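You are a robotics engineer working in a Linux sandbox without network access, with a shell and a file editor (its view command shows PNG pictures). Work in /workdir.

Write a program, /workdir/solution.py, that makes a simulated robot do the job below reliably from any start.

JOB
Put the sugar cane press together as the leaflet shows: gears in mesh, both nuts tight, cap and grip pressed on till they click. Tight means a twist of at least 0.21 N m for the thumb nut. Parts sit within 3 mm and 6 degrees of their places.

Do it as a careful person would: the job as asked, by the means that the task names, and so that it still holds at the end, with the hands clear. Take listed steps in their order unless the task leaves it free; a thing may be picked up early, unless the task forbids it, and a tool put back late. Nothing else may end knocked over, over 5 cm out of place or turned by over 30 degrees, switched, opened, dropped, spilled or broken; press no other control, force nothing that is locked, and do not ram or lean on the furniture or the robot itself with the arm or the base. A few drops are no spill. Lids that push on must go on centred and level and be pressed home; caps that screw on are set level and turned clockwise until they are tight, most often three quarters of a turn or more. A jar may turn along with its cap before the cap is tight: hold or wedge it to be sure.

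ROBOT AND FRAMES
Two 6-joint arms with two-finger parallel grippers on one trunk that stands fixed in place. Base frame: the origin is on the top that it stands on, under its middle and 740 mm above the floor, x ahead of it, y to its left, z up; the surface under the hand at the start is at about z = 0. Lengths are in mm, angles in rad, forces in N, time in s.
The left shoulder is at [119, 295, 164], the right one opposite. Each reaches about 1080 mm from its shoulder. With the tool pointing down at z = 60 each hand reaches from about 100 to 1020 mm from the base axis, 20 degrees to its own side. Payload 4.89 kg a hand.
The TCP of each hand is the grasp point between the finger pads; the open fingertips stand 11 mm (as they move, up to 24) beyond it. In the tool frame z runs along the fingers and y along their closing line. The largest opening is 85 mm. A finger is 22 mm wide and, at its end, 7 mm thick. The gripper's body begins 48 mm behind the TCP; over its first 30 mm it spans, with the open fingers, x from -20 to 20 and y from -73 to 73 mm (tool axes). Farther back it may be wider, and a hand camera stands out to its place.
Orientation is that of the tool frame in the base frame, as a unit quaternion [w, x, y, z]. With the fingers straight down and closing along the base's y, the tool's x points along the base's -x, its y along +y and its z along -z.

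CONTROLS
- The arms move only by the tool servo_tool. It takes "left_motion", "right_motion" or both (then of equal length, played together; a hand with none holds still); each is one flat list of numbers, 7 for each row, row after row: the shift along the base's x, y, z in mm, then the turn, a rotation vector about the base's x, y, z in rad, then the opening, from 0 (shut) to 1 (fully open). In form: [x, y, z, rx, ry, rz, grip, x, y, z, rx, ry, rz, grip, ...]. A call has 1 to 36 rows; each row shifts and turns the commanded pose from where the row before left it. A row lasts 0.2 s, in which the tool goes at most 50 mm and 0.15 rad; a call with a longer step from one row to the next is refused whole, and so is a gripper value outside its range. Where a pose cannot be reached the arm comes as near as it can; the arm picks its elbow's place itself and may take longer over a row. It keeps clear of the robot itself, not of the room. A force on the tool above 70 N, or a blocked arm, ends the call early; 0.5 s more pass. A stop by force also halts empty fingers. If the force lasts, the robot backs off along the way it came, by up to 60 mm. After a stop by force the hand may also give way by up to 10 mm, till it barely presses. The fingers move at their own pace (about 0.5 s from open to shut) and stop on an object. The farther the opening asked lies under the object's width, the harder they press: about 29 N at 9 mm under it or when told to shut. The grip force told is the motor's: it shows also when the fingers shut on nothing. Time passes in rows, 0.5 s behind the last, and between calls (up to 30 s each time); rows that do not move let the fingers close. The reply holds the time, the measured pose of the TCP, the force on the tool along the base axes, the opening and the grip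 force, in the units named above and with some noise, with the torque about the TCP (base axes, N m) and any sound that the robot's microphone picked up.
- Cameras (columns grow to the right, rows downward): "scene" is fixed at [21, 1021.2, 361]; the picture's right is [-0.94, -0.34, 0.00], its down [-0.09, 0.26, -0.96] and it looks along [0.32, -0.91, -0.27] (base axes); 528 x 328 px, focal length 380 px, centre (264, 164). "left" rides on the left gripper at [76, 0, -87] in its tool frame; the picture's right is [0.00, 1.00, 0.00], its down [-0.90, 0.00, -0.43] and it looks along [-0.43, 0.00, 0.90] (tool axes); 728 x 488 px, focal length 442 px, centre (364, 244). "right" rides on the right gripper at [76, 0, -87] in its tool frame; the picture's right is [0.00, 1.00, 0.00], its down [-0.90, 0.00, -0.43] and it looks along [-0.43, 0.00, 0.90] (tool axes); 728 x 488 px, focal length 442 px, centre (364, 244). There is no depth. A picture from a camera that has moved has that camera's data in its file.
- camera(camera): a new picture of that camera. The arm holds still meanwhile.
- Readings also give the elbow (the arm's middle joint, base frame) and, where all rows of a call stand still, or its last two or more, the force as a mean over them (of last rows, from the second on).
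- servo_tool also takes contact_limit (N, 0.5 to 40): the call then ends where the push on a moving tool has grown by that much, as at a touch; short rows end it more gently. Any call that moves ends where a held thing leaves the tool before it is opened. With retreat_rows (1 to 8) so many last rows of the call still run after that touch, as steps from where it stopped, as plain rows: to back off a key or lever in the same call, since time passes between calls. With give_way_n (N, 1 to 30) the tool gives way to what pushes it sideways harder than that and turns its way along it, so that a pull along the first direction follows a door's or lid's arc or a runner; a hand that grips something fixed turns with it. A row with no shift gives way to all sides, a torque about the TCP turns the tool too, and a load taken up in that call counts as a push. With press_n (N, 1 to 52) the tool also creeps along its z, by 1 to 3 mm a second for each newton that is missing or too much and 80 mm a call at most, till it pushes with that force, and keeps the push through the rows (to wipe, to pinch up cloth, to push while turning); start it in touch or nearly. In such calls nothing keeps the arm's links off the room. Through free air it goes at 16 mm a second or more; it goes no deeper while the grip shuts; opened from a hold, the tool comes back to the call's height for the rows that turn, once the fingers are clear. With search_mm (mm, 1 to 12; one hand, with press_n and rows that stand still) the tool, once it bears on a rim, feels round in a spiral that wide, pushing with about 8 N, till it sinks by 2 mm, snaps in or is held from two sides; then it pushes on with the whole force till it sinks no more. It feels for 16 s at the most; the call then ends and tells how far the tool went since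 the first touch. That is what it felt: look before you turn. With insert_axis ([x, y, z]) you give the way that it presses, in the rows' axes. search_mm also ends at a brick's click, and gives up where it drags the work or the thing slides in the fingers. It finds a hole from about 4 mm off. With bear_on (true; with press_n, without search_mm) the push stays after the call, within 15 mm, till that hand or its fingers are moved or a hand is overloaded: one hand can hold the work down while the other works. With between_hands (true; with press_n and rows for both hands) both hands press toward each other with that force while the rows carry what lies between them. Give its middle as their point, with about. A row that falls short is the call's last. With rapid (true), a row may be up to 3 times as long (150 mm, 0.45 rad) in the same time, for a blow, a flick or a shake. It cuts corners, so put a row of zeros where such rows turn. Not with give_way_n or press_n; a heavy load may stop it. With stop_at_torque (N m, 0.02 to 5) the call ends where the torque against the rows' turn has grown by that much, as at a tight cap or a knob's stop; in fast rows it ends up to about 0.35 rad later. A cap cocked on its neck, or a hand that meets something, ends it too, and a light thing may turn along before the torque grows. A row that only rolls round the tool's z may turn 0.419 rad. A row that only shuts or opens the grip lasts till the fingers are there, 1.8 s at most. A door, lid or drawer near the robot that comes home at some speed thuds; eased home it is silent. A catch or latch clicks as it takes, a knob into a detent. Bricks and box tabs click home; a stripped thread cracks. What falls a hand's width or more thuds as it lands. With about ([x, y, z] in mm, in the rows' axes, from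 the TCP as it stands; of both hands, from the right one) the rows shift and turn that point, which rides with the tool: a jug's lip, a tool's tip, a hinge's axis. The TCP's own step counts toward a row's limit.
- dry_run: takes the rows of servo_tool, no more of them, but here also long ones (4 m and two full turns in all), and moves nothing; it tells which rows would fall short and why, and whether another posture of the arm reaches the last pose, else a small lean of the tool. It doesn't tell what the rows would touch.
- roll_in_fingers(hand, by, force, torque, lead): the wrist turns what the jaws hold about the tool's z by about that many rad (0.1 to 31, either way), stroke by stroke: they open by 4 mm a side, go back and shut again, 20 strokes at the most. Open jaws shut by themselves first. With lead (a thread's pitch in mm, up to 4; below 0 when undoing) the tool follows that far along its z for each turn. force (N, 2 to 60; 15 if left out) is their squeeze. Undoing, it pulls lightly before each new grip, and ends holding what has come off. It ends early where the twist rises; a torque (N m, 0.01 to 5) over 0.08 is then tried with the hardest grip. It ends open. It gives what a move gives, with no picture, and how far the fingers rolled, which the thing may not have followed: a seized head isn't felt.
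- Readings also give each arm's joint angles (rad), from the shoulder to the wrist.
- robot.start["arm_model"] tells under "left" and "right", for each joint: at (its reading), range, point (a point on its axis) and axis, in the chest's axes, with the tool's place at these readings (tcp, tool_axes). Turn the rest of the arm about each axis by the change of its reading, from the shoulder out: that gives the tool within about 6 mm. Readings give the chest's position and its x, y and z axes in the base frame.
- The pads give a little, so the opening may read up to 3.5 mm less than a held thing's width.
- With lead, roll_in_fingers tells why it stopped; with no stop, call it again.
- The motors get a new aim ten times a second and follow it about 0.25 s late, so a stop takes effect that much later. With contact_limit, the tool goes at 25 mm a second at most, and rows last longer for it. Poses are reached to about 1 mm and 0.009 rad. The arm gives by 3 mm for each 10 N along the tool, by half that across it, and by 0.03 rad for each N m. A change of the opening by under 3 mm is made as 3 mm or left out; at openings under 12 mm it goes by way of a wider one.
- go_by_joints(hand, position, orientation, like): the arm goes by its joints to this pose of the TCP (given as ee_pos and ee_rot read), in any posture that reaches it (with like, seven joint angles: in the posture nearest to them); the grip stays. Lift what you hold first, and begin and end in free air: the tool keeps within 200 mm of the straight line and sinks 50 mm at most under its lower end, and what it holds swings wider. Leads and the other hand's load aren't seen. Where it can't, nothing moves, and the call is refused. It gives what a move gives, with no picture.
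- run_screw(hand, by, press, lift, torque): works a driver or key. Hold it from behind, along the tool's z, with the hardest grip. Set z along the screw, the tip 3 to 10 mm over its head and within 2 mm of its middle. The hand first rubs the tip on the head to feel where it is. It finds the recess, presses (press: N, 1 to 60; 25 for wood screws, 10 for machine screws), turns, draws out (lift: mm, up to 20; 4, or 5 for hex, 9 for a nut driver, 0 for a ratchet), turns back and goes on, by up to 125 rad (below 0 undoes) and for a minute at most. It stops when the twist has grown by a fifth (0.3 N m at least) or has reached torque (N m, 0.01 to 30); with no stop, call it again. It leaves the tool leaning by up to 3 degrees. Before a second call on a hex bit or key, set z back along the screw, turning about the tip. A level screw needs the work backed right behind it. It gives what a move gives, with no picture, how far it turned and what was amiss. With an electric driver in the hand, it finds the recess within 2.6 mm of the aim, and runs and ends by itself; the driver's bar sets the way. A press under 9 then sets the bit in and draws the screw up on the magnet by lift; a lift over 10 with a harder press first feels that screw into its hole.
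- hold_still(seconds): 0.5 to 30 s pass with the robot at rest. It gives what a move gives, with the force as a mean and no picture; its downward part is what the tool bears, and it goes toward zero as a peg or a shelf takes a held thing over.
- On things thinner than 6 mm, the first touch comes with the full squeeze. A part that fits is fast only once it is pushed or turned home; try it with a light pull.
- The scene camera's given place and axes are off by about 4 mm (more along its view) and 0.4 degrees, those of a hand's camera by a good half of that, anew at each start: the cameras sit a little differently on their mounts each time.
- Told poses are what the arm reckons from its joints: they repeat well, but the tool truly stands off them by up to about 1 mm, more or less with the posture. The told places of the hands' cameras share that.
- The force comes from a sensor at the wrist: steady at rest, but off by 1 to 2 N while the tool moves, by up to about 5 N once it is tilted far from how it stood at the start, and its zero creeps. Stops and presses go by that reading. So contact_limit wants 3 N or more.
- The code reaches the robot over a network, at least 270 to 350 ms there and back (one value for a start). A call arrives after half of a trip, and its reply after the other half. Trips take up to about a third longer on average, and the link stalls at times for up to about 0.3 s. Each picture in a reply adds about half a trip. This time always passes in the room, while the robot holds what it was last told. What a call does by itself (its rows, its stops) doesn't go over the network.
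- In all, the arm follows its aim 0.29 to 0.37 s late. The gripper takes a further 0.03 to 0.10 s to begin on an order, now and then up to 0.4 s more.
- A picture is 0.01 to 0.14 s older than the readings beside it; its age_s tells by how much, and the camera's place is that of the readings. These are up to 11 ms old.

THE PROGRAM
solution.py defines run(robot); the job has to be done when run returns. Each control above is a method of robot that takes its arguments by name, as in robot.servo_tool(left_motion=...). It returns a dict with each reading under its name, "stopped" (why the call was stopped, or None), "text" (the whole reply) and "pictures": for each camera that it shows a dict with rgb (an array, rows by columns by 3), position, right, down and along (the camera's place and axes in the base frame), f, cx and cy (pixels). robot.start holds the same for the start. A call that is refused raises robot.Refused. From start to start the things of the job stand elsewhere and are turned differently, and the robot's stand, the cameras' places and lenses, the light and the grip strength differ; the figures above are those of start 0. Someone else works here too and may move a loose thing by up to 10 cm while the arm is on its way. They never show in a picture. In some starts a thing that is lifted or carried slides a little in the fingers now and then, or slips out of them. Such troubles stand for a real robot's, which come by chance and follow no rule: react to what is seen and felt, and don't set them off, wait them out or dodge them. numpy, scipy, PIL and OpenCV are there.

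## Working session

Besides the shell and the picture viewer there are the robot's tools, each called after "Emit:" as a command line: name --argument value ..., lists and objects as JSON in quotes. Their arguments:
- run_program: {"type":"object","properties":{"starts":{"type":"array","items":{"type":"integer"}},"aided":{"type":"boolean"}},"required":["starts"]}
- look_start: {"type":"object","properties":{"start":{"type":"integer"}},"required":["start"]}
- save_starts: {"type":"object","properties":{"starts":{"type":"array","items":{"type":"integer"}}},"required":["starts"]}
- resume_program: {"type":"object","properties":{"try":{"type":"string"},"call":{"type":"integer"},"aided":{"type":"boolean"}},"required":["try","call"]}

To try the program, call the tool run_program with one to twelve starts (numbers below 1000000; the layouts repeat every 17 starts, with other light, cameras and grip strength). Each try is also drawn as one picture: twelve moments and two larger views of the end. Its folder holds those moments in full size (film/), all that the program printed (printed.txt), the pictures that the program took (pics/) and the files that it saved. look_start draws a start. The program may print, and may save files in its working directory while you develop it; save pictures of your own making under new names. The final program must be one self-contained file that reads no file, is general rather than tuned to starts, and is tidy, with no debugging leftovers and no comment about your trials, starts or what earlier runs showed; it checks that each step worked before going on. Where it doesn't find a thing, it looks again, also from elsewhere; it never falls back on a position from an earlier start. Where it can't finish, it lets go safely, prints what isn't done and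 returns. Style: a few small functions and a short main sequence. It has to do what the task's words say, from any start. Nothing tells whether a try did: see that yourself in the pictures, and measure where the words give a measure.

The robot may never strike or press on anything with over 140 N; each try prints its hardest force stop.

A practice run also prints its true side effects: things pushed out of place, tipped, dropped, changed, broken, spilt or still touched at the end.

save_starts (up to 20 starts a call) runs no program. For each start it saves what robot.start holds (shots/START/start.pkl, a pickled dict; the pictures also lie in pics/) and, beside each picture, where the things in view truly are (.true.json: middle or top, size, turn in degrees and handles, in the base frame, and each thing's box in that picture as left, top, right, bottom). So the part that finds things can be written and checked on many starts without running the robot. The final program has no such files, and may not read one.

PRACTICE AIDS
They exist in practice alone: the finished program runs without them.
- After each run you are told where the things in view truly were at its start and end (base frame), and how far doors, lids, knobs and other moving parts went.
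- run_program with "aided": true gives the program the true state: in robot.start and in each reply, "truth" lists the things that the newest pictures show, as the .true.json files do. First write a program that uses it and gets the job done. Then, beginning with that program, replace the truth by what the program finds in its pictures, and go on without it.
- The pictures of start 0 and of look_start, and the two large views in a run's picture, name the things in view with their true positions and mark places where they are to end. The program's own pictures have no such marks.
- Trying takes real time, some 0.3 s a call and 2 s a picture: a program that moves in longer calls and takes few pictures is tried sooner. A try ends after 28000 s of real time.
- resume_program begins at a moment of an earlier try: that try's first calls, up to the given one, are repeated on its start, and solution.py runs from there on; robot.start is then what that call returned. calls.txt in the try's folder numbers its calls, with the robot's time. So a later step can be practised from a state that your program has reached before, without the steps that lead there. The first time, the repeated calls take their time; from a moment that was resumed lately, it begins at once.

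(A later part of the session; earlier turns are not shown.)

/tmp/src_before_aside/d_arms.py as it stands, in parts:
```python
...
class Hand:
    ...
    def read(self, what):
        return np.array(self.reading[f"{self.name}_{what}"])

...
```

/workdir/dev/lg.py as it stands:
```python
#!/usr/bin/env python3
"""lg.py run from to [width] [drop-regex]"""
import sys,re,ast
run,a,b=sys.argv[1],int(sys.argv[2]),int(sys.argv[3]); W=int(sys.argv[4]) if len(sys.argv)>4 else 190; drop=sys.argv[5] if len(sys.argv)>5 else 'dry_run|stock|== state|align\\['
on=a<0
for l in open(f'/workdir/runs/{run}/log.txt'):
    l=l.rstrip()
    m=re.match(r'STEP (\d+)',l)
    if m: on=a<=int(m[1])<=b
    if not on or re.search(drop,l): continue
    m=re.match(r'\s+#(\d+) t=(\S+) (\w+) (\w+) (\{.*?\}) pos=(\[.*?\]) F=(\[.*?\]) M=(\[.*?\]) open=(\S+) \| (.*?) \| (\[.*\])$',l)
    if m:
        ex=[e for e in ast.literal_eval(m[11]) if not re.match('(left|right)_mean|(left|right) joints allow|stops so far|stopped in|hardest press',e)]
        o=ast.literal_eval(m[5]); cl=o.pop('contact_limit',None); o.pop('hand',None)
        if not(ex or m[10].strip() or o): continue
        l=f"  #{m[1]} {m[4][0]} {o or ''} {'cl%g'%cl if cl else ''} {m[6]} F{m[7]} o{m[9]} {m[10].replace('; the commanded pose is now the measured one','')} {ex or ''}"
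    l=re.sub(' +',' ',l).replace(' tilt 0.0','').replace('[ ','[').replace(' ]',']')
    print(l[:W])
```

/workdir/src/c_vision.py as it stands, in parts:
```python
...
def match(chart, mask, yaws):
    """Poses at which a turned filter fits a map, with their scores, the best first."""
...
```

View /workdir/runs/034_start37/shots0.png

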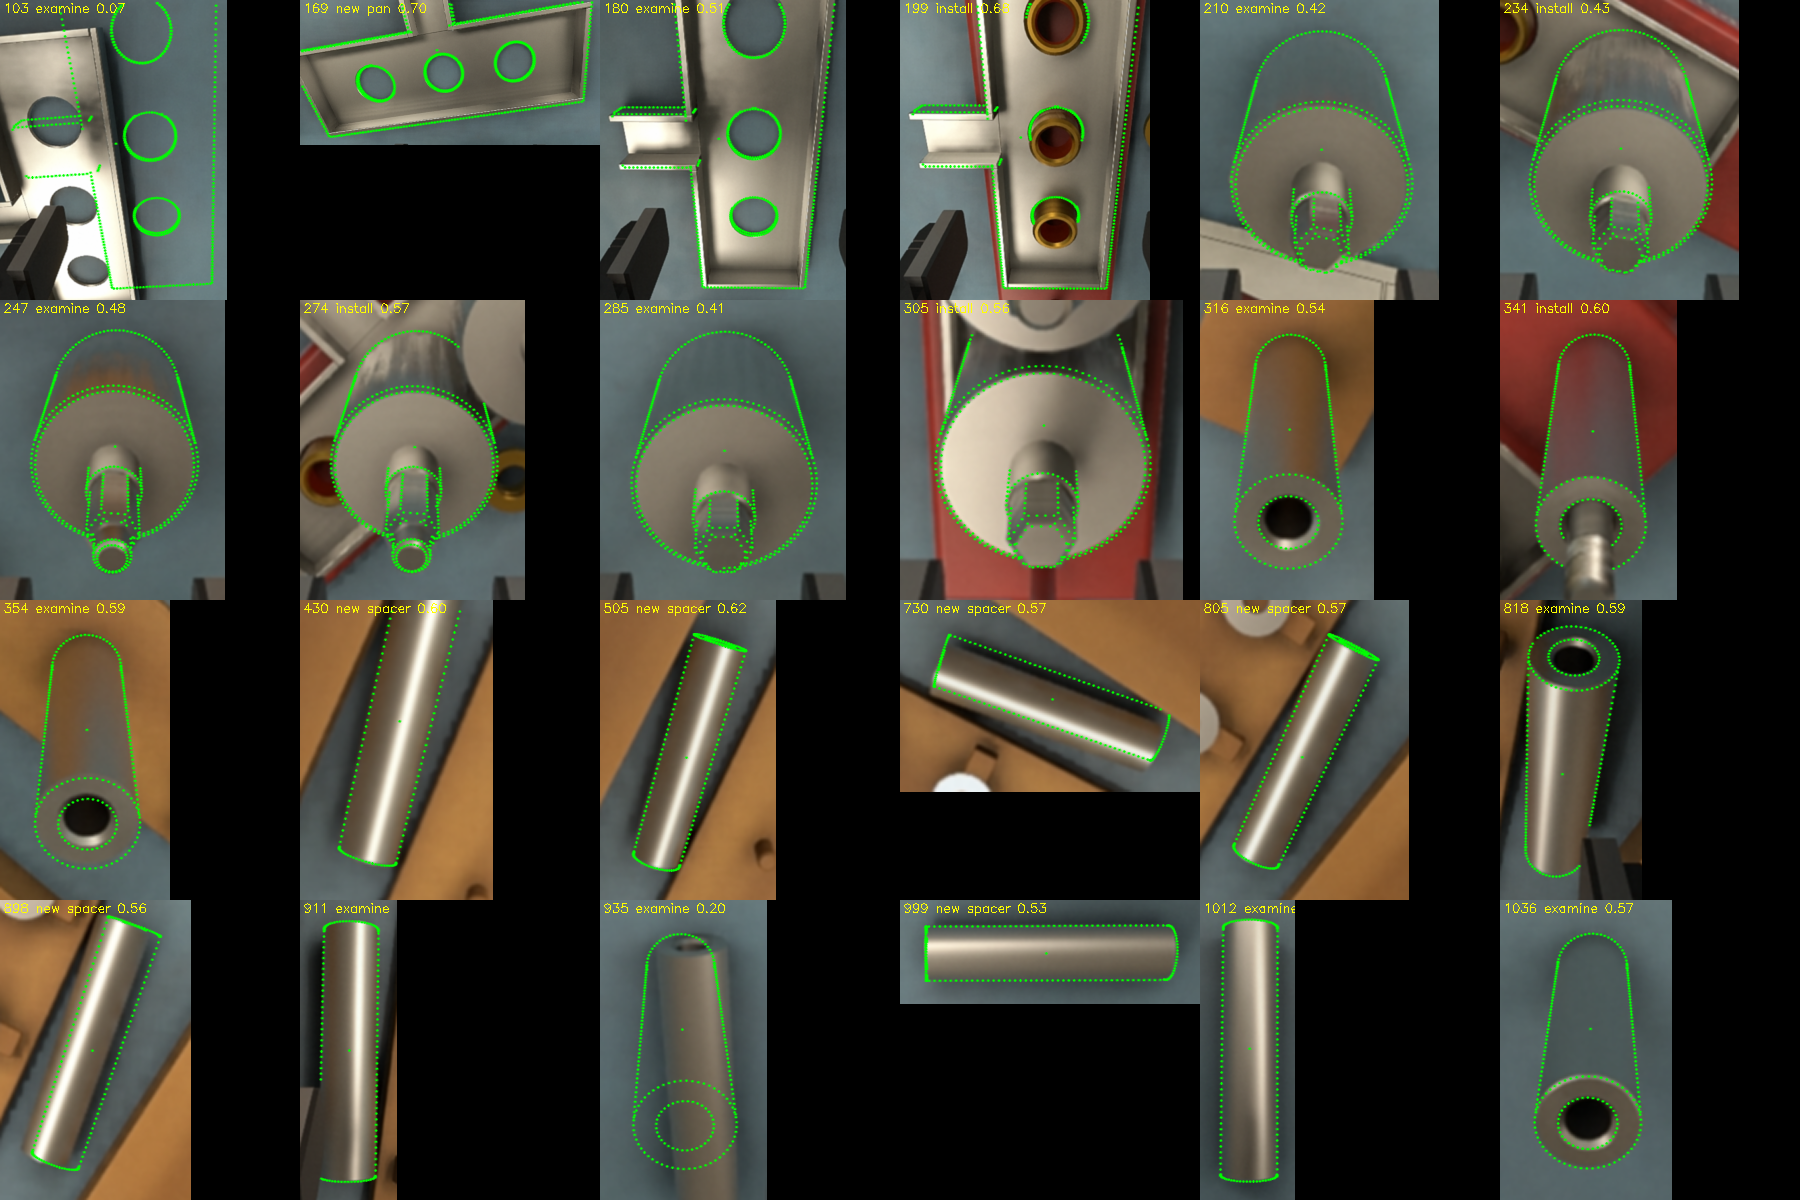

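```bash
cd /workdir && dev/lg.py 034_start37 5 5 150 'dry_run|== state|align\[|truth set|plan: none|gone|take_stock' 2>/dev/null | sed -n '62,125p'
```

```text
 #1320 plan left spacer mid [410.26 428.37 9.97] yaw -33.3 tilt 90.0 from [480.01 -0.15 29.07 -0.45 0.21 0.64] room [3.42 25. inf] to [555.9 380. 72.1
 #1328 examine spacer mid [408.18 423.71 9.97] yaw -32.3 tilt 90.0 moved [-2.08 -4.65 0.] 1deg clear 0.52
 #1342 l cl4 [556.1, 380.2, 72.1] F[-1.5, 0.8, 4.8] o20.1 touch 
 #1342 let go spacer mid [575.32 380.11 44.91] yaw 0.1 tilt 0.2
 #1347 plan left spacer mid [575. 380. 44.5] yaw 0.0 from [516.45 -0.08 86.33 0. 0. -0.6] room [25. 25. inf] to [455. 395. 86.33] [0. 0. -0.24] room [
 #1355 examine spacer mid [575.85 379.84 44.5] yaw 0.0 moved [0.85 -0.16 0.] 0deg clear 0.54
 #1364 l [456.1, 394.9, 251.8] F[-0.9, 0.7, 0.6] o0.0 stopped in row 12 (left hand): the held thing left the tool ['heard=thud']
Trying again: the spacer has slipped out of the fingers.
 new spacer mid [500.87 391.16 44.5] yaw 0.0
 #1433 plan left spacer mid [500.87 391.16 44.5] yaw 0.0 from [441.71 -0.07 86.33 0. 0. -0.02] room [25. 25. inf] to [380. 395. 86.33] [0. 0. -0.17] r
 #1441 examine spacer mid [500.6 390.92 44.5] yaw 0.0 moved [-0.27 -0.24 0.] 0deg clear 0.52
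 #1449 l cl4 [380.2, 395.1, 86.6] F[-0.6, -0.1, 1.2] o20.1 touch 
 #1449 let go spacer mid [380.05 395. 45.] yaw 15.1 tilt 0.4
 #1454 plan left spacer mid [380. 395. 44.5] yaw 15.0 from [320.88 -0.08 86.33 0. 0. 0.09] room [25. 25. inf] to [575. 380. 86.33] [0. 0. 0.18] room [
 #1462 examine spacer mid [379.94 394.53 44.5] yaw 15.0 moved [-0.06 -0.47 0.] 0deg clear 0.57
 #1476 l cl4 [574.9, 380.1, 86.2] F[-0.8, 0.7, 1.3] o19.1 touch 
 #1476 let go spacer mid [574.88 380.11 44.7] yaw -0.2 tilt 0.2
 #1481 plan left spacer mid [575. 380. 44.5] yaw 0.0 from [516.45 -0.08 86.33 0. -0. 0.97] room [25. 25. inf] to [455. 395. 86.33] [0. 0. -0.24] room 
 #1489 examine spacer mid [574.9 379.91 44.5] yaw 0.0 moved [-0.1 -0.09 0.] 0deg clear 0.53
 #1502 l cl4 [456.0, 395.3, 87.1] F[-1.1, 0.1, 1.4] o19.5 touch 
 #1502 let go spacer mid [455.55 395.1 44.5] yaw 75.4 tilt 0.1
 #1507 plan left spacer mid [455. 395. 44.5] yaw 75.0 from [395.69 -0.06 86.33 0. -0. 0.54] room [25. 25. inf] to [575. 380. 86.33] [0. 0. 0.18] room 
 #1515 examine spacer mid [455.7 395.12 44.5] yaw 75.0 moved [0.7 0.12 0.] 0deg clear 0.52
 #1526 l cl4 [575.5, 380.8, 86.6] F[0.4, 0.4, 0.6] o20.1 touch 
 #1526 let go spacer mid [575.07 380.56 44.6] yaw 90.0 tilt 0.3
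Trying again: the spacer is hard to get at.
 #1597 plan left spacer mid [575.16 379.73 44.5] yaw 90.0 from [516.63 -0.08 86.33 0. 0. -1.12] room [25. 25. inf] to [455. 395. 86.33] [0. 0. -0.24] 
 #1605 examine spacer mid [574.92 379.77 44.5] yaw 90.0 moved [-0.24 0.05 0.] 0deg clear 0.53
 #1614 l cl4 [454.9, 395.0, 86.7] F[-0.5, 0.2, 1.0] o20.1 touch 
 #1614 let go spacer mid [454.89 395.09 45.2] yaw 44.8 tilt 0.2
 #1619 plan left spacer mid [455. 395. 44.5] yaw 45.0 from [395.69 -0.06 86.33 0. 0. -1.03] room [25. 25. inf] to [575. 380. 86.33] [0. 0. 0.18] room 
 #1627 examine spacer mid [455.12 395.33 44.5] yaw 45.0 moved [0.12 0.33 0.] 0deg clear 0.54
 #1636 l cl4 [574.2, 380.4, 85.8] F[-0.9, 0.8, 1.2] o19.1 touch 
 #1636 let go spacer mid [574.26 380.36 45.] yaw -30.1 tilt 0.3
 #1641 plan left spacer mid [575. 380. 44.5] yaw -30.0 from [516.45 -0.08 86.33 0. -0. 1.49] room [25. 25. inf] to [455. 395. 86.33] [0. 0. -0.24] roo
 #1649 examine spacer mid [574.21 380.16 44.5] yaw -30.0 moved [-0.79 0.16 0.] 0deg clear 0.53
 #1656 l [574.5, 380.2, 225.9] F[-0.5, 1.4, 0.1] o0.0 stopped in row 6 (left hand): the held thing left the tool 
Trying again: the spacer has slipped out of the fingers.
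 new spacer mid [578.15 377.72 44.5] yaw 0.0
 #1725 plan left spacer mid [578.15 377.72 44.5] yaw 0.0 from [519.77 -0.08 86.33 -0. 0. -1.65] room [25. 25. inf] to [455. 395. 86.33] [0. 0. -0.24] 
 #1733 examine spacer mid [578.39 377.38 44.5] yaw 0.0 moved [0.24 -0.34 0.] 0deg clear 0.56
 #1747 l cl4 [455.0, 395.0, 86.0] F[-0.5, 1.1, 0.5] o19.5 touch 
 #1747 let go spacer mid [455.2 395.09 45.4] yaw -74.9 tilt 0.3
 #1752 plan left spacer mid [455. 395. 44.5] yaw -75.0 from [395.69 -0.06 86.33 0. -0. 1.07] room [25. 25. inf] to [575. 380. 86.33] [0. 0. 0.18] room
 #1760 examine spacer mid [455.53 394.85 44.5] yaw -75.0 moved [0.53 -0.15 0.] 0deg clear 0.49
 #1768 l cl4 [575.2, 380.5, 86.3] F[-0.1, 0.8, 1.6] o19.5 touch 
 #1768 let go spacer mid [574.89 380.42 44.4] yaw -29.9 tilt 0.3
 #1773 plan left spacer mid [575. 380. 44.5] yaw -30.0 from [516.45 -0.08 86.33 -0. -0. 2.02] room [25. 25. inf] to [455. 395. 86.33] [0. 0. -0.24] ro
 #1781 examine spacer mid [574.46 380.49 44.5] yaw -30.0 moved [-0.54 0.49 0.] 0deg clear 0.57
 #1795 l cl4 [455.4, 394.8, 86.1] F[-0.8, 1.0, 0.9] o19.5 touch 
 #1795 let go spacer mid [455.06 394.63 44.7] yaw 104.9 tilt 0.1
 #1800 plan left spacer mid [455. 395. 44.5] yaw 105.0 from [395.69 -0.06 86.33 -0. 0. -1.55] room [25. 25. inf] to [575. 380. 86.33] [0. 0. 0.18] roo
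 #1808 examine spacer mid [455.33 394.78 44.5] yaw 105.0 moved [0.33 -0.22 0.] 0deg clear 0.58
 #1820 l cl4 [574.9, 380.3, 86.1] F[-0.5, 0.2, 0.9] o20.1 touch 
 #1820 let go spacer mid [574.68 380.17 44.9] yaw -0.0 tilt 0.2
Trying again: the spacer is hard to get at.
 #1891 plan left spacer mid [574.75 379.86 44.5] yaw 0.0 from [516.22 -0.08 86.33 -0. 0. -2.17] room [25. 25. inf] to [455. 395. 86.33] [0. 0. -0.24] 
 #1899 examine spacer mid [574.73 380.03 44.5] yaw 0.0 moved [-0.03 0.17 0.] 0deg clear 0.61
 #1909 l cl4 [455.3, 394.8, 86.5] F[-1.5, -0.3, 1.3] o19.1 touch 
 #1909 let go spacer mid [455.02 394.8 45.5] yaw -105.2 tilt 0.2
 #1914 plan left spacer mid [455. 395. 44.5] yaw -105.0 from [395.69 -0.06 86.33 0. -0. 1.59] room [25. 25. inf] to [575. 380. 86.33] [0. 0. 0.18] roo
 #1922 examine spacer mid [455.43 395.29 44.5] yaw -105.0 moved [0.43 0.29 0.] 0deg clear 0.55
 #1930 l cl4 [575.1, 379.8, 86.3] F[-0.5, 0.6, 0.2] o19.5 touch 
 #1930 let go spacer mid [574.69 379.75 44.8] yaw -29.9 tilt 0.3
```

```bash
cd /workdir && dev/lg.py 034_start40 12 13 210 'dry_run|== state|align\[|truth set|plan: none \[\]' 2>/dev/null | head -80
```

```text
STEP 12 nut -118.0
 #504 plan left nut mid [165.99 97.18 7.] yaw 0.0 from [339.9 -1.25 26.87 0. 0. -0.06] room [4.61 25. inf] to [380.48 67.35 157.87] [0. 0. -0.03] room [16.61 25. inf] 123cpu
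 #512 examine nut mid [165.55 95.7 7.] yaw 0.0 moved [-0.44 -1.48 0.] 0deg clear 0.58
 #524 load moved [0. -0.01 -2.] 0.0deg
 #528 l cl4 [380.1, 67.3, 166.9] F[0.2, 0.3, 1.1] o26.9 touch 
 #528 entered turn 0 above seat [-0.46 0.1 11.3]
 #529 l {'by': 31, 'torque': 0.3, 'lead': 2.0} [380.0, 68.2, 165.6] F[0.0, 0.3, 1.3] o7.4 the grip shut on nothing ['fingers rolled=2.618', 'strokes=2']
 #529 let go nut mid [379.76 68.17 148.] yaw 45.2 tilt 0.1
Trying again: the nut did not run down tight.
 #595 take_stock nut 20 views 31s
 new nut mid [387.21 128.09 13.77] yaw -110.1 tilt 90.0
 plan: none ['nut mid [462.15 -128.98 7.] yaw 0.0'] 157cpu
 #598 plan right nut mid [462.15 -128.98 7.] yaw 0.0 from [517.79 0.46 28.66 -0.11 0.32 -2.19] room [3.98 18.58 54.92] to [509.57 -290. 28.66] [0.32 -0.11 -0.01] room [13.98 25. inf] 161cpu
 #607 examine nut mid [462.57 -128.87 7.] yaw 0.0 moved [0.42 0.1 0.] 0deg clear 0.61
 #615 r cl4 [510.0, -289.6, 29.0] F[1.6, -0.3, 1.3] o27.7 touch 
 #615 let go nut mid [515.3 -289.41 7.42] yaw -134.9 tilt 0.5
 #620 plan right nut mid [515. -290. 7.] yaw -135.0 from [473.28 0.28 26.87 0. -0. -0.01] room [4.61 25. inf] to [380.42 67.46 157.87] [0. -0. -0.03] room [16.61 25. inf] 163cpu
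 #628 examine nut mid [515.64 -289.63 7.] yaw -135.0 moved [0.64 0.37 0.] 0deg clear 0.67
 #640 r cl4 [380.3, 68.4, 165.6] F[1.3, -0.1, 0.4] o27.3 touch 
 #640 entered turn 0 above seat [-0.3 0.72 7.5]
 #641 r {'by': 31, 'torque': 0.3, 'lead': 2.0} [380.1, 68.0, 161.9] F[1.2, -0.1, 0.1] o41.3 ['fingers rolled=18.326', 'strokes=7']
 #642 r {'by': 31, 'torque': 0.3, 'lead': 2.0} [380.1, 68.2, 158.0] F[1.4, -0.1, 0.7] o41.3 ['fingers rolled=15.708', 'strokes=6']
 #643 r {'by': 31, 'torque': 0.3, 'lead': 2.0} [380.1, 67.7, 157.3] F[1.2, -0.3, 0.3] o41.3 the twist at the wrist rose to the torque asked for ['fingers rolled=3.944', 'strokes=4']
 #643 let go nut mid [380.17 67.75 137.2] yaw -60.6 tilt 0.7
 #652 locate[install] nut mid [380.52 67.74 137.31] yaw -90.0 moved [0.1 0.28 -0.69] clear 0.63
STEP 13 nut 118.0
 plan: none ['nut mid [387.21 128.09 13.77] yaw -110.1 tilt 90.0'] 166cpu
 plan: none ['nut mid [387.21 128.09 13.77] yaw -110.1 tilt 90.0'] 167cpu
 #657 plan left nut mid [387.21 128.09 13.77] yaw -110.1 tilt 90.0 from [414.6 -0.53 28.68 0.06 -0.34 1.73] room [4. 16.88 52.5] to [286.6 183.04 28.68] [-0.01 0.34 -1.13] room [14. 25. inf] 178cpu
 #665 examine nut mid [384.96 123.96 13.77] yaw 71.1 tilt 90.0 moved [-2.26 -4.13 -0.] 179deg clear 0.58
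Trying again: the nut does not lie as it seemed to.
 #668 plan left nut mid [384.96 123.96 13.77] yaw 71.1 tilt 90.0 from [403.57 -0.35 27.83 0.01 -0.64 1.98] room [3.71 17.73 inf] to [515. 50.94 18.7] [-0.59 0.49 0.66] room [5.96 25. inf] 183cpu
 #676 examine nut mid [384.08 123.76 13.77] yaw 72.7 tilt 90.0 moved [-0.87 -0.2 0.] 2deg clear 0.49
 #687 l cl4 [515.2, 51.0, 24.9] F[0.1, -1.8, 1.8] o27.3 touch 
 #687 let go nut mid [515.26 65.17 12.41] yaw 90.0 tilt 0.3
 #692 plan left nut mid [515. 65. 7.] yaw 90.0 from [577.25 -0.66 26.87 0. 0. 0.1] room [4.61 24.01 inf] to [380.62 -168.65 157.87] [0. 0. -0.09] room [16.61 25. inf] 188cpu
 #700 examine nut mid [508.34 52.33 7.] yaw 90.0 moved [-6.66 -12.67 0.] 0deg clear 0.57
 #708 load moved [0. 0. 1.2] 0.0deg
 #716 l cl4 [381.0, -168.8, 171.0] F[0.5, 0.1, 0.6] o27.3 touch 
 #716 entered turn 0 above seat [0.39 -0.31 11.8]
 #717 l {'by': 31, 'torque': 0.3, 'lead': 2.0} [380.8, -168.7, 167.0] F[0.6, 0.9, 0.0] o16.0 the grip shut on nothing ['fingers rolled=2.793', 'strokes=2']
 #717 let go nut mid [380.99 -168.8 145.8] yaw 94.4 tilt 0.4
Trying again: the nut did not run down tight.
 #787 take_stock nut 20 views 34s
 new nut mid [424.52 56.61 22.24] yaw -172.6 tilt 90.0
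 plan: none ['nut mid [424.52 56.61 22.24] yaw -172.6 tilt 90.0'] 227cpu
 plan: none ['nut mid [424.52 56.61 22.24] yaw -172.6 tilt 90.0'] 229cpu
 plan: none ['nut mid [424.52 56.61 22.24] yaw -172.6 tilt 90.0'] 246cpu
 #792 plan left nut mid [424.52 56.61 22.24] yaw -172.6 tilt 90.0 from [666.73 -0.63 41. -0.6 -0.3 -0.59] room [2.14 25. inf] to [523.42 54.04 32.71] [-0.61 0.19 0.38] room [17.89 25. 54.53] 249cpu
 #800 examine nut mid [421.12 58.36 20.65] yaw 19.5 tilt 90.0 moved [-3.4 1.75 -1.59] 168deg clear 0.46
Trying again: the nut does not lie as it seemed to.
 plan: none ['nut mid [421.12 58.36 20.65] yaw 19.5 tilt 90.0'] 253cpu
 plan: none ['nut mid [421.12 58.36 20.65] yaw 19.5 tilt 90.0'] 255cpu
 plan: none ['nut mid [421.12 58.36 20.65] yaw 19.5 tilt 90.0'] 270cpu
 plan: none ['nut mid [421.12 58.36 20.65] yaw 19.5 tilt 90.0'] 273cpu
 plan: none ['nut mid [421.12 58.36 20.65] yaw 19.5 tilt 90.0'] 283cpu
 plan: none ['nut mid [421.12 58.36 20.65] yaw 19.5 tilt 90.0'] 285cpu
 #807 r cl3 [435.4, 62.5, 47.3] F[1.6, 0.9, 0.6] o0.0 touch 
Trying again: there was no room to take the nut.
 #877 take_stock nut 20 views 33s
 new nut mid [380.67 -168.58 137.35] yaw -176.8 tilt 174.4
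 gone nut mid [481.12 58.36 20.65] yaw 19.5 tilt 90.0
 plan: none ['nut mid [380.67 -168.58 137.35] yaw -176.8 tilt 174.4'] 332cpu
 plan: none ['nut mid [380.67 -168.58 137.35] yaw -176.8 tilt 174.4'] 335cpu
 #880 plan right nut mid [380.67 -168.58 137.35] yaw -176.8 tilt 174.4 from [325.58 0.94 159.58 0.26 -0.44 0.37] room [4.32 25. inf] to [533.6 -301.62 22.57] [-0.72 0.44 0.19] room [11.39 25. 39.2] 355cpu
 #888 examine nut mid [380.47 -168.44 136.69] yaw -176.8 tilt 174.4 moved [-0.2 0.14 -0.67] 0deg clear 0.52
 #895 load moved [-1.01 0. 0.65] 0.0deg
 #897 r cl4 [533.1, -301.5, 22.2] F[1.1, 1.1, 2.2] o27.3 touch 
 #897 let go nut mid [514.78 -289.88 12.43] yaw -14.5 tilt 89.8
 #902 plan right nut mid [515. -290. 13.77] yaw -119.8 tilt 90.0 from [393.87 0.52 28.64 0.25 -0.43 0.63] room [3.86 18.13 36.54] to [409.87 -290. 16.43] [-0.84 0.2 -0.] room [5.78 18.07 inf] 360cpu
 #910 examine nut mid [516.33 -290.45 13.77] yaw -125.0 tilt 90.0 moved [1.33 -0.45 0.] 5deg clear 0.65
 #918 r cl4 [408.8, -289.9, 21.5] F[1.0, 1.1, 1.5] o27.3 touch 
 #918 let go nut mid [394.66 -289.71 12.71] yaw -0.4 tilt 0.3
 #923 plan right nut mid [395. -290. 7.] yaw 0.0 from [359.4 0.37 26.87 0. -0. -0.01] room [4.61 25. inf] to [380.41 -168.54 157.87] [0. -0. 0.07] room [16.61 25. inf] 364cpu
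 #931 examine nut mid [394.83 -289.67 7.] yaw 0.0 moved [-0.17 0.33 0.] 0deg clear 0.64
 #945 entered turn 0 above seat [-0.45 0.07 8.5]
 #946 r {'by': 31, 'torque': 0.3, 'lead': 2.0} [380.0, -168.0, 161.3] F[1.8, -0.1, 0.5] o41.3 ['fingers rolled=18.326', 'strokes=7']
 #947 r {'by': 31, 'torque': 0.3, 'lead': 2.0} [380.6, -169.1, 158.2] F[1.5, 0.4, 0.6] o41.3 ['fingers rolled=15.708', 'strokes=6']
 #948 r {'by': 31, 'torque': 0.3, 'lead': 2.0} [380.3, -168.0, 157.3] F[1.2, -0.2, 0.7] o41.3 the twist at the wrist rose to the torque asked for ['fingers rolled=4.398', 'strokes=4']
 #948 let go nut mid [379.13 -168.49 137.82] yaw 25.2 tilt 0.9
```

```bash
cd /workdir && cat > dev/nuts.py <<'E'
import re,glob,sys
kind=sys.argv[1]
for f in sorted(sum((glob.glob(f'/workdir/runs/{p}_start*/log.txt') for p in sys.argv[2:]),[])):
    on=False; L=open(f).read().splitlines(); out=[]
    for i,l in enumerate(L):
        m=re.match(r'STEP (\d+) (\w+)',l)
        if m: on=m[2]==kind; moved=''
        if on and 'load moved' in l: moved=re.sub(' +',' ',l.split('moved')[1])
        if on and 'entered' in l:
            prev=re.search(r'servo_tool (\w+) .*pos=\[(.*?)\] F=\[(.*?)\]',L[i-1]); n=re.search(r'#(\d+)',l)[1]
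            touched=prev and f'#{n} ' in L[i-1]
            nxt=[re.search(r'pos=\[(.*?)\].*?open=(\S+) \| (.*?) \|.*?(?:rolled=([\d.]+)|$)',x) for x in L[i+1:i+5] if 'roll_in' in x or 'press_n' in x]
            seat=re.sub(' +',' ',l.split('seat')[1])
            out.append(f"#{n} {seat} {'touch '+prev[1][0]+' z'+prev[2].split(',')[2] if touched else 'free'} {moved} rolled {sum(float(x[4] or 0) for x in nxt):.0f} {nxt[-1][3][:18] if nxt else ''}"); moved=''
    for o in out: print(f.split('/')[-2],o)
E
python3 dev/nuts.py nut 026 032 033 034
```

```text
026_start10 #951  [0.64 0.2 7.7 ] touch l z 166.8  rolled 41 the twist at the w
026_start10 #999  [0.15 0.36 8.9 ] touch r z 165.4  [-0. -0. -1.2] 0.0deg rolled 41 the twist at the w
026_start12 #651  [-0.26 -0.24 8.6 ] touch l z 165.6  [-0.01 -0. -1.2 ] 0.0deg rolled 38 the twist at the w
026_start12 #684  [-0.05 -0.14 8.2 ] touch l z 164.1  [ 0.01 -0. -1.6 ] 0.0deg rolled 38 the twist at the w
026_start15 #794  [-0.09 0.28 7.7 ] touch l z 164.9  rolled 38 the twist at the w
026_start15 #824  [ 0.4 -0.11 8.1 ] touch r z 166.5  rolled 38 the twist at the w
026_start16 #522  [-0.25 0.07 7.2 ] touch r z 164.1  rolled 38 the twist at the w
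026_start16 #626  [-0.11 -0.41 13.3 ] touch l z 169.3  [-0.01 0.01 -2. ] 0.0deg rolled 40 the twist at the w
026_start16 #867  [ 0.36 -0.04 0.86] touch r z 159.6  rolled 0 the twist at the w
026_start17 #2021  [0.19 0.4 9.5 ] touch l z 167.1  rolled 41 the twist at the w
026_start17 #2076  [ 0.12 0.23 12.2 ] touch l z 168.7  [-0.41 -0.01 1.13] 0.0deg rolled 40 the twist at the w
026_start17 #2314  [-1.09 -0.21 1.88] touch r z 159.1  rolled 0 the twist at the w
026_start20 #536  [ 0.21 -0.1 8.1 ] touch r z 165.0  rolled 38 the twist at the w
026_start20 #588  [-0.02 -0.13 8.7 ] touch r z 165.4  [ 0. -0. -1.2] 0.0deg rolled 38 the twist at the w
026_start21 #639  [0.21 0.13 8.1 ] touch l z 165.9  rolled 38 the twist at the w
026_start21 #666  [ 0.35 -0.41 8. ] touch l z 166.0  rolled 39 the twist at the w
026_start8 #610  [ 0.05 -0.31 7.9 ] touch l z 164.9  rolled 38 the twist at the w
026_start8 #637  [-0.84 -0.25 8.7 ] touch r z 165.0  [ 0. 0. -1.6] 0.0deg rolled 38 the twist at the w
032_start24 #598  [-0.03 0.17 7.9 ] touch r z 164.7  [-0. 0.01 -1.2 ] 0.0deg rolled 38 the twist at the w
032_start24 #734  [-0.59 -0.45 8.1 ] touch l z 164.5  [-0.77 0. 0.92] 0.0deg rolled 38 the twist at the w
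032_start26 #994  [-0.07 0.31 7.5 ] touch r z 166.6  rolled 38 the twist at the w
032_start26 #1057  [ 0.4 -0.15 7.2 ] touch l z 164.9  rolled 38 the twist at the w
032_start27 #604  [ 0.75 -0. 10.2 ] touch l z 169.3  [-0. -0. 1.2] 0.0deg rolled 41 the twist at the w
032_start27 #665  [0.02 0.08 7.6 ] touch r z 165.5  rolled 38 the twist at the w
032_start28 #583  [ 0.37 -0.09 8.2 ] touch r z 166.2  rolled 39 the twist at the w
032_start28 #620  [-0.08 -0.5 8.6 ] touch l z 166.2  rolled 39 the twist at the w
032_start30 #800  [-0.07 0.1 8. ] touch l z 165.6  rolled 38 the twist at the w
032_start30 #834  [-0. 0.21 7.7 ] touch r z 165.8  rolled 38 the twist at the w
032_start31 #540  [-0.33 0.3 8.5 ] touch l z 165.0  [-0.01 -0. -1.2 ] 0.0deg rolled 38 the twist at the w
032_start31 #579  [0.02 0.08 8.4 ] touch r z 165.4  rolled 38 the twist at the w
033_start35 #800  [-0.8 -0.23 8.1 ] touch l z 164.9  rolled 38 the twist at the w
033_start35 #862  [ 0.03 -0.28 7.9 ] touch r z 165.6  rolled 38 the twist at the w
033_start36 #582  [-0.18 0.09 7.4 ] touch r z 165.0  rolled 38 the twist at the w
033_start36 #640  [ 0.06 -0.15 8.3 ] touch l z 166.0  rolled 38 the twist at the w
033_start38 #600  [-0.18 -0.17 7.8 ] touch l z 165.4  rolled 38 the twist at the w
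033_start38 #637  [-0.21 0. 8.2 ] touch l z 165.7  rolled 38 the twist at the w
033_start42 #715  [-0.55 -0.54 9.2 ] touch l z 167.3  rolled 40 the twist at the w
033_start42 #755  [-0.21 -0.4 8.7 ] touch r z 165.0  [-0.01 0. -1.6 ] 0.0deg rolled 38 the twist at the w
033_start44 #843  [ 0.91 -0.19 8.4 ] touch l z 165.8  rolled 41 the twist at the w
033_start44 #904  [0.36 0.05 8.2 ] touch r z 165.9  rolled 38 the twist at the w
033_start46 #679  [ 0.4 -0.05 8.2 ] touch l z 166.0  rolled 39 the twist at the w
033_start46 #720  [-0.38 -0.69 8.1 ] touch l z 166.5  rolled 38 the twist at the w
034_start32 #768  [-0.14 -0.08 12.2 ] touch l z 168.7  rolled 41 the twist at the w
034_start32 #807  [ 0.79 -0.03 8.2 ] touch r z 167.0  rolled 39 the twist at the w
034_start33 #685  [-0.03 0.14 8.4 ] touch r z 166.6  rolled 39 the twist at the w
034_start33 #724  [ 0.29 -0.64 7.4 ] touch l z 166.2  rolled 39 the twist at the w
034_start34 #648  [0.33 0.18 8.4 ] touch l z 166.8  rolled 39 the twist at the w
034_start34 #708  [-0.15 -0.25 8.21] touch l z 165.7  [ 0.41 -0. -1.13] 0.0deg rolled 39 the twist at the w
034_start39 #614  [0.01 0.22 8.6 ] touch r z 165.5  [-0. -0.01 -1.2 ] 0.0deg rolled 38 the twist at the w
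034_start39 #771  [ 0.75 -0.01 8.3 ] touch r z 165.9  rolled 38 the twist at the w
034_start40 #528  [-0.46 0.1 11.3 ] touch l z 166.9  [ 0. -0.01 -2. ] 0.0deg rolled 3 the grip shut on n
034_start40 #640  [-0.3 0.72 7.5 ] touch r z 165.6  rolled 38 the twist at the w
034_start40 #716  [ 0.39 -0.31 11.8 ] touch l z 171.0  [0. 0. 1.2] 0.0deg rolled 3 the grip shut on n
034_start40 #945  [-0.45 0.07 8.5 ] touch r z 166.0  [-1.01 0. 0.65] 0.0deg rolled 38 the twist at the w
034_start41 #626  [0.06 0.03 8.1 ] touch l z 166.2  rolled 39 the twist at the w
034_start41 #839  [-0.44 0.18 8.7 ] touch l z 166.1  rolled 40 the twist at the w
034_start43 #716  [ 0.37 -0.27 9.1 ] touch r z 165.6  rolled 38 the twist at the w
034_start43 #772  [ 0.2 -0.41 7.7 ] touch l z 165.4  rolled 38 the twist at the w
```

View /workdir/runs/034_start40/shots1.png

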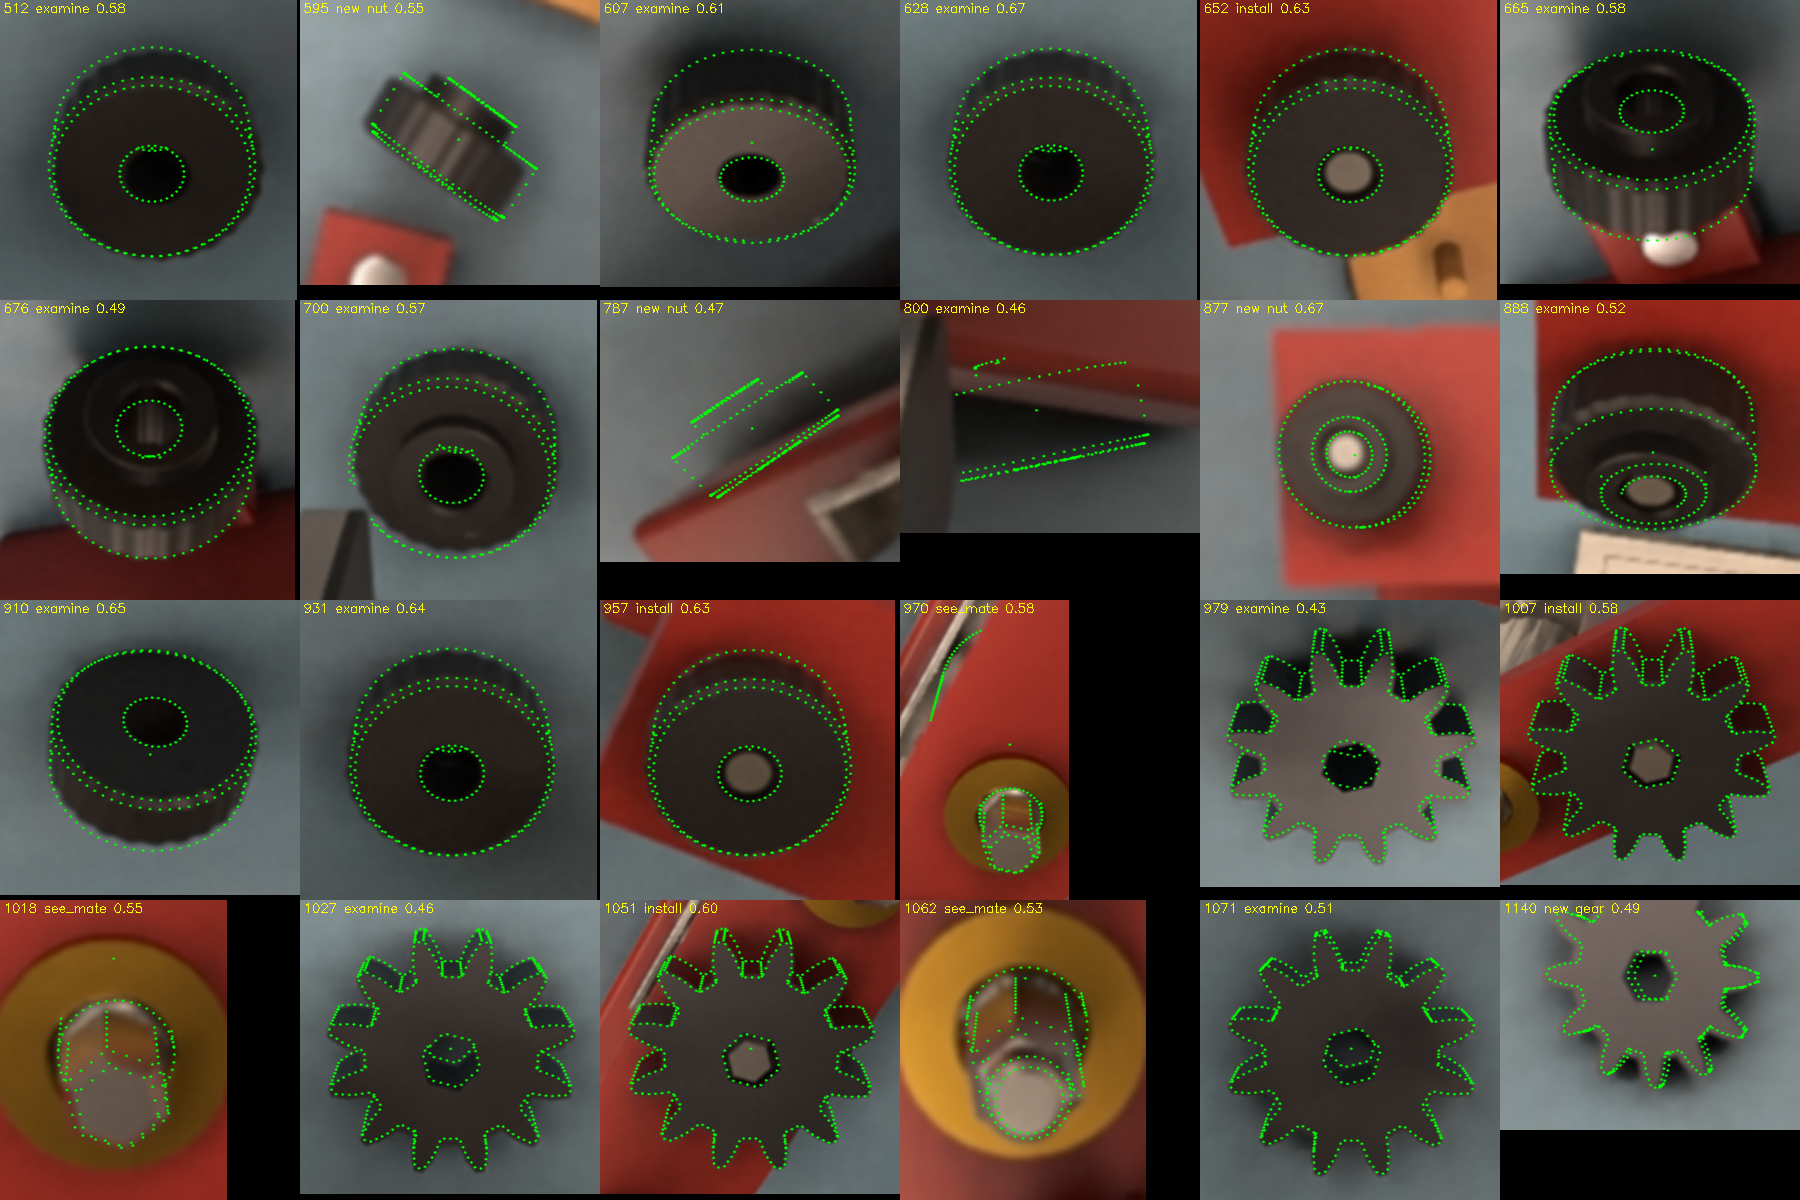

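```bash
cd /workdir && for s in 33 34 40 41 32 43; do echo == $s; dev/lg.py 034_start$s 17 19 170 'dry_run|== state|align\[|truth set|plan|examine|load moved|gone|new|stock' | grep -v "STEP 18" | tail -22 | grep -E "crank|grip|press_n|entered|cl10"; done; ls dev
```

```text
== 33
STEP 17 crank 0
 #905 entered turn 0 above seat [0.04 0.39 3.34]
 #907 let go crank mid [381.88 -0.69 167.7] yaw -87.9 tilt 0.2
 #916 locate[install] crank mid [382.27 -0.84 167.13] yaw -87.8 moved [2.25 0.6 -0.62] clear 0.69
 #948 entered turn 0 above seat [-0.2 -0.26 2.]
 #950 r {'press_n': 15} [380.5, 50.5, 185.7] F[-3.1, -3.1, 14.9] o20.9 ['heard=snap']
STEP 19 grip 105.0
 #977 let go grip mid [229.7 -35.17 30.55] yaw -90.3 tilt 0.1
 #990 locate[see_mate] crank mid [381.75 -1.09 167.51] yaw -87.8 moved [1.74 0.35 -0.24] clear 0.65
 #1015 entered turn 0 above seat [0.41 0.37 24.7]
 #1017 r {'press_n': 15} [384.6, -55.1, 215.3] F[-0.4, -4.8, 14.6] o24.9 
 #1018 r {'press_n': 25} [385.4, -54.9, 208.3] F[-1.9, -5.2, 23.4] o24.9 ['heard=snap']
 #1019 let go grip mid [383.96 -54.83 180.6] yaw -105.1 tilt 0.9
== 34
STEP 17 crank 0
 #921 entered turn 0 above seat [-0.68 0.03 3.53]
 #925 let go crank mid [380.89 -0.47 167.07] yaw -90.1
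 #934 locate[install] crank mid [381.08 -0.49 167.47] yaw -89.5 moved [-0.17 0.32 -0.28] clear 0.69
 #969 entered turn 0 above seat [0.33 -0.41 2.6]
 #971 r {'press_n': 15} [380.7, 50.2, 185.0] F[-2.0, -0.1, 12.8] o20.9 ['heard=snap']
STEP 19 grip 105.0
 #995 let go grip mid [470.22 -244.47 31.43] yaw -30.1 tilt 0.1
 #1008 locate[see_mate] crank mid [381.54 -0.28 166.41] yaw -89.2 moved [0.29 0.52 -1.34] clear 0.66
 #1035 entered turn 0 above seat [0.94 -0.11 23.9]
 #1037 r {'press_n': 15} [383.8, -54.8, 214.5] F[-1.3, -4.0, 12.8] o24.8 ['heard=snap']
 #1038 let go grip mid [382.9 -54.48 185.8] yaw 0.0 tilt 0.7
== 40
STEP 17 crank 0
 #1219 entered turn 0 above seat [-0.3 0.27 3.43]
 #1221 let go crank mid [381.14 -101.08 167.17] yaw -89.2 tilt 0.2
 #1230 locate[install] crank mid [381.62 -100.84 166.96] yaw -89.4 moved [0.94 0.33 -0.79] clear 0.70
 #1260 entered turn 0 above seat [0.06 0.37 7.4]
 #1262 r {'press_n': 15} [380.8, -49.8, 184.9] F[-6.6, -3.2, 15.7] o20.7 ['heard=snap']
STEP 19 grip 105.0
 #1283 let go grip mid [229.37 40.01 12.97] yaw -54.0 tilt 89.7
 #1304 let go grip mid [229.82 -94.98 31.36] yaw -90.0 tilt 0.1
 #1317 locate[see_mate] crank mid [381.97 -101.23 165.7] yaw -89.3 moved [1.29 -0.06 -2.05] clear 0.68
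 #1338 entered turn 0 above seat [0.14 0.27 23.8]
 #1340 r {'press_n': 15} [383.3, -155.7, 215.3] F[0.3, -2.0, 13.6] o25.0 
 #1341 r {'press_n': 25} [384.1, -155.5, 212.0] F[-0.5, -4.5, 22.5] o25.4 ['heard=snap']
 #1342 let go grip mid [383.33 -155.37 182.9] yaw -120.1 tilt 0.5
== 41
 #1244 entered turn 0 above seat [0.07 -0.06 3.69]
 #1248 let go crank mid [381.42 -100.11 167.47] yaw -90.2 tilt 0.1
 #1257 locate[install] crank mid [381.77 -99.96 167.43] yaw -90.2 moved [-0.28 0.22 -0.32] clear 0.71
 #1319 entered turn 0 above seat [0.13 0.18 3.1]
 #1321 r {'press_n': 15} [381.7, -49.0, 185.3] F[-2.2, -1.9, 12.3] o20.8 ['heard=snap']
STEP 19 grip 105.0
 #1347 let go grip mid [500.3 -290.06 12.83] yaw 29.5 tilt 89.7
 #1368 let go grip mid [455.65 -485.5 30.39] yaw 179.7
 #1381 locate[see_mate] crank mid [381.11 -100.35 164.6] yaw -89.8 moved [-0.94 -0.17 -3.15] clear 0.69
 #1399 entered turn 0 above seat [-0.35 0.24 26.5]
 #1401 r {'press_n': 15} [381.5, -155.0, 214.9] F[-0.6, -5.3, 14.8] o24.8 
 #1402 r {'press_n': 25} [381.8, -154.7, 213.1] F[-0.8, -6.1, 24.9] o24.8 ['heard=snap']
 #1403 let go grip mid [381.26 -154.5 185.] yaw -135.5 tilt 0.8
== 32
STEP 17 crank 0
 #1023 entered turn 0 above seat [-0.08 0.22 3.34]
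 #1025 let go crank mid [379.21 -100.26 167.3] yaw -91.3 tilt 0.3
 #1034 locate[install] crank mid [378.51 -100.5 168.33] yaw -91.6 moved [-1.52 0.24 0.58] clear 0.69
 #1065 entered turn 0 above seat [-0.15 0.09 2.5]
 #1067 r {'press_n': 15} [380.0, -49.6, 184.7] F[-0.8, -1.4, 14.5] o20.8 ['heard=snap']
STEP 19 grip 105.0
 #1089 let go grip mid [499.54 -290.32 31.64] yaw 60.1 tilt 0.1
 #1102 locate[see_mate] crank mid [378.9 -100.82 167.53] yaw -91.5 moved [-1.13 -0.08 -0.22] clear 0.68
 #1125 entered turn 0 above seat [-0.06 -0.17 24.8]
 #1127 r {'press_n': 15} [378.5, -156.0, 215.6] F[-1.1, -3.5, 13.9] o24.8 
 #1128 r {'press_n': 25} [378.9, -155.6, 209.0] F[-1.7, -5.0, 24.1] o24.8 ['heard=snap']
 #1129 let go grip mid [380.27 -155.37 181.2] yaw 74.9 tilt 0.3
== 43
 #993 let go crank mid [279.19 -50.89 167.94] yaw -91.4 tilt 0.3
 #1002 locate[install] crank mid [279.53 -50.8 167.59] yaw -91.3 moved [-1.22 -0.01 -0.16] clear 0.67
 #1058 entered turn 0 above seat [-0.27 -0.11 2.3]
 #1060 r {'press_n': 15} [280.3, 0.3, 186.0] F[-0.6, -1.1, 14.9] o20.8 ['heard=snap']
STEP 19 grip 105.0
 #1084 let go grip mid [364.61 -290.19 12.31] yaw 29.4 tilt 89.9
Trying again: the grip has slipped out of the fingers.
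 #1194 let go grip mid [574.58 -485.24 29.97] yaw 90.2 tilt 0.2
 #1207 locate[see_mate] crank mid [278.83 -50.9 166.94] yaw -91.1 moved [-1.92 -0.1 -0.81] clear 0.65
 #1229 entered turn 0 above seat [-0.35 -0.03 24.1]
 #1231 r {'press_n': 15} [279.1, -104.7, 216.2] F[-1.6, -5.1, 14.8] o24.8 
 #1232 r {'press_n': 25} [279.3, -104.5, 210.6] F[-1.1, -5.8, 21.5] o24.8 ['heard=snap']
 #1233 let go grip mid [279.88 -104.93 181.8] yaw 135.3 tilt 0.5
build.py
c1.py
collect.py
d1.py
data.py
draw.py
ed.py
explib.py
f1.py
f2.py
f3.py
f4.py
fix0.pkl
g1.py
h1.py
h2.py
h3.py
k1.py
k2.py
l1.py
lay_019_start0.pkl
lay_019_start1.pkl
lay_019_start2.pkl
lay_019_start3.pkl
lay_019_start4.pkl
lay_019_start5.pkl
lay_019_start6.pkl
lay_019_start7.pkl
lay_old10.pkl
lay_old11.pkl
lay_old13.pkl
lay_old14.pkl
lay_old15.pkl
lay_old8.pkl
lay_old9.pkl
layouts.py
lg.py
m1.py
m2.py
main1.py
main2.py
main3.py
main4.py
main5.py
mc.py
mc_bad.pkl
mc_cases.pkl
measure.py
mon.sh
n1.py
n2.py
n3.py
nuts.py
offline.py
s1.py
s2.py
s3.py
s4.py
smoke.py
spy.py
state17_fix.pkl
sum.sh
survey_prog.py
t.py
t2.py
t3.py
t4.py
t5.py
t6.py
t7.py
t8.py
t9.py
tools.py
world0.pkl
world1.pkl
world10.pkl
world11.pkl
world13.pkl
world14.pkl
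world15.pkl
world2.pkl
world3.pkl
world4.pkl
world5.pkl
world6.pkl
world7.pkl
world8.pkl
world9.pkl
```

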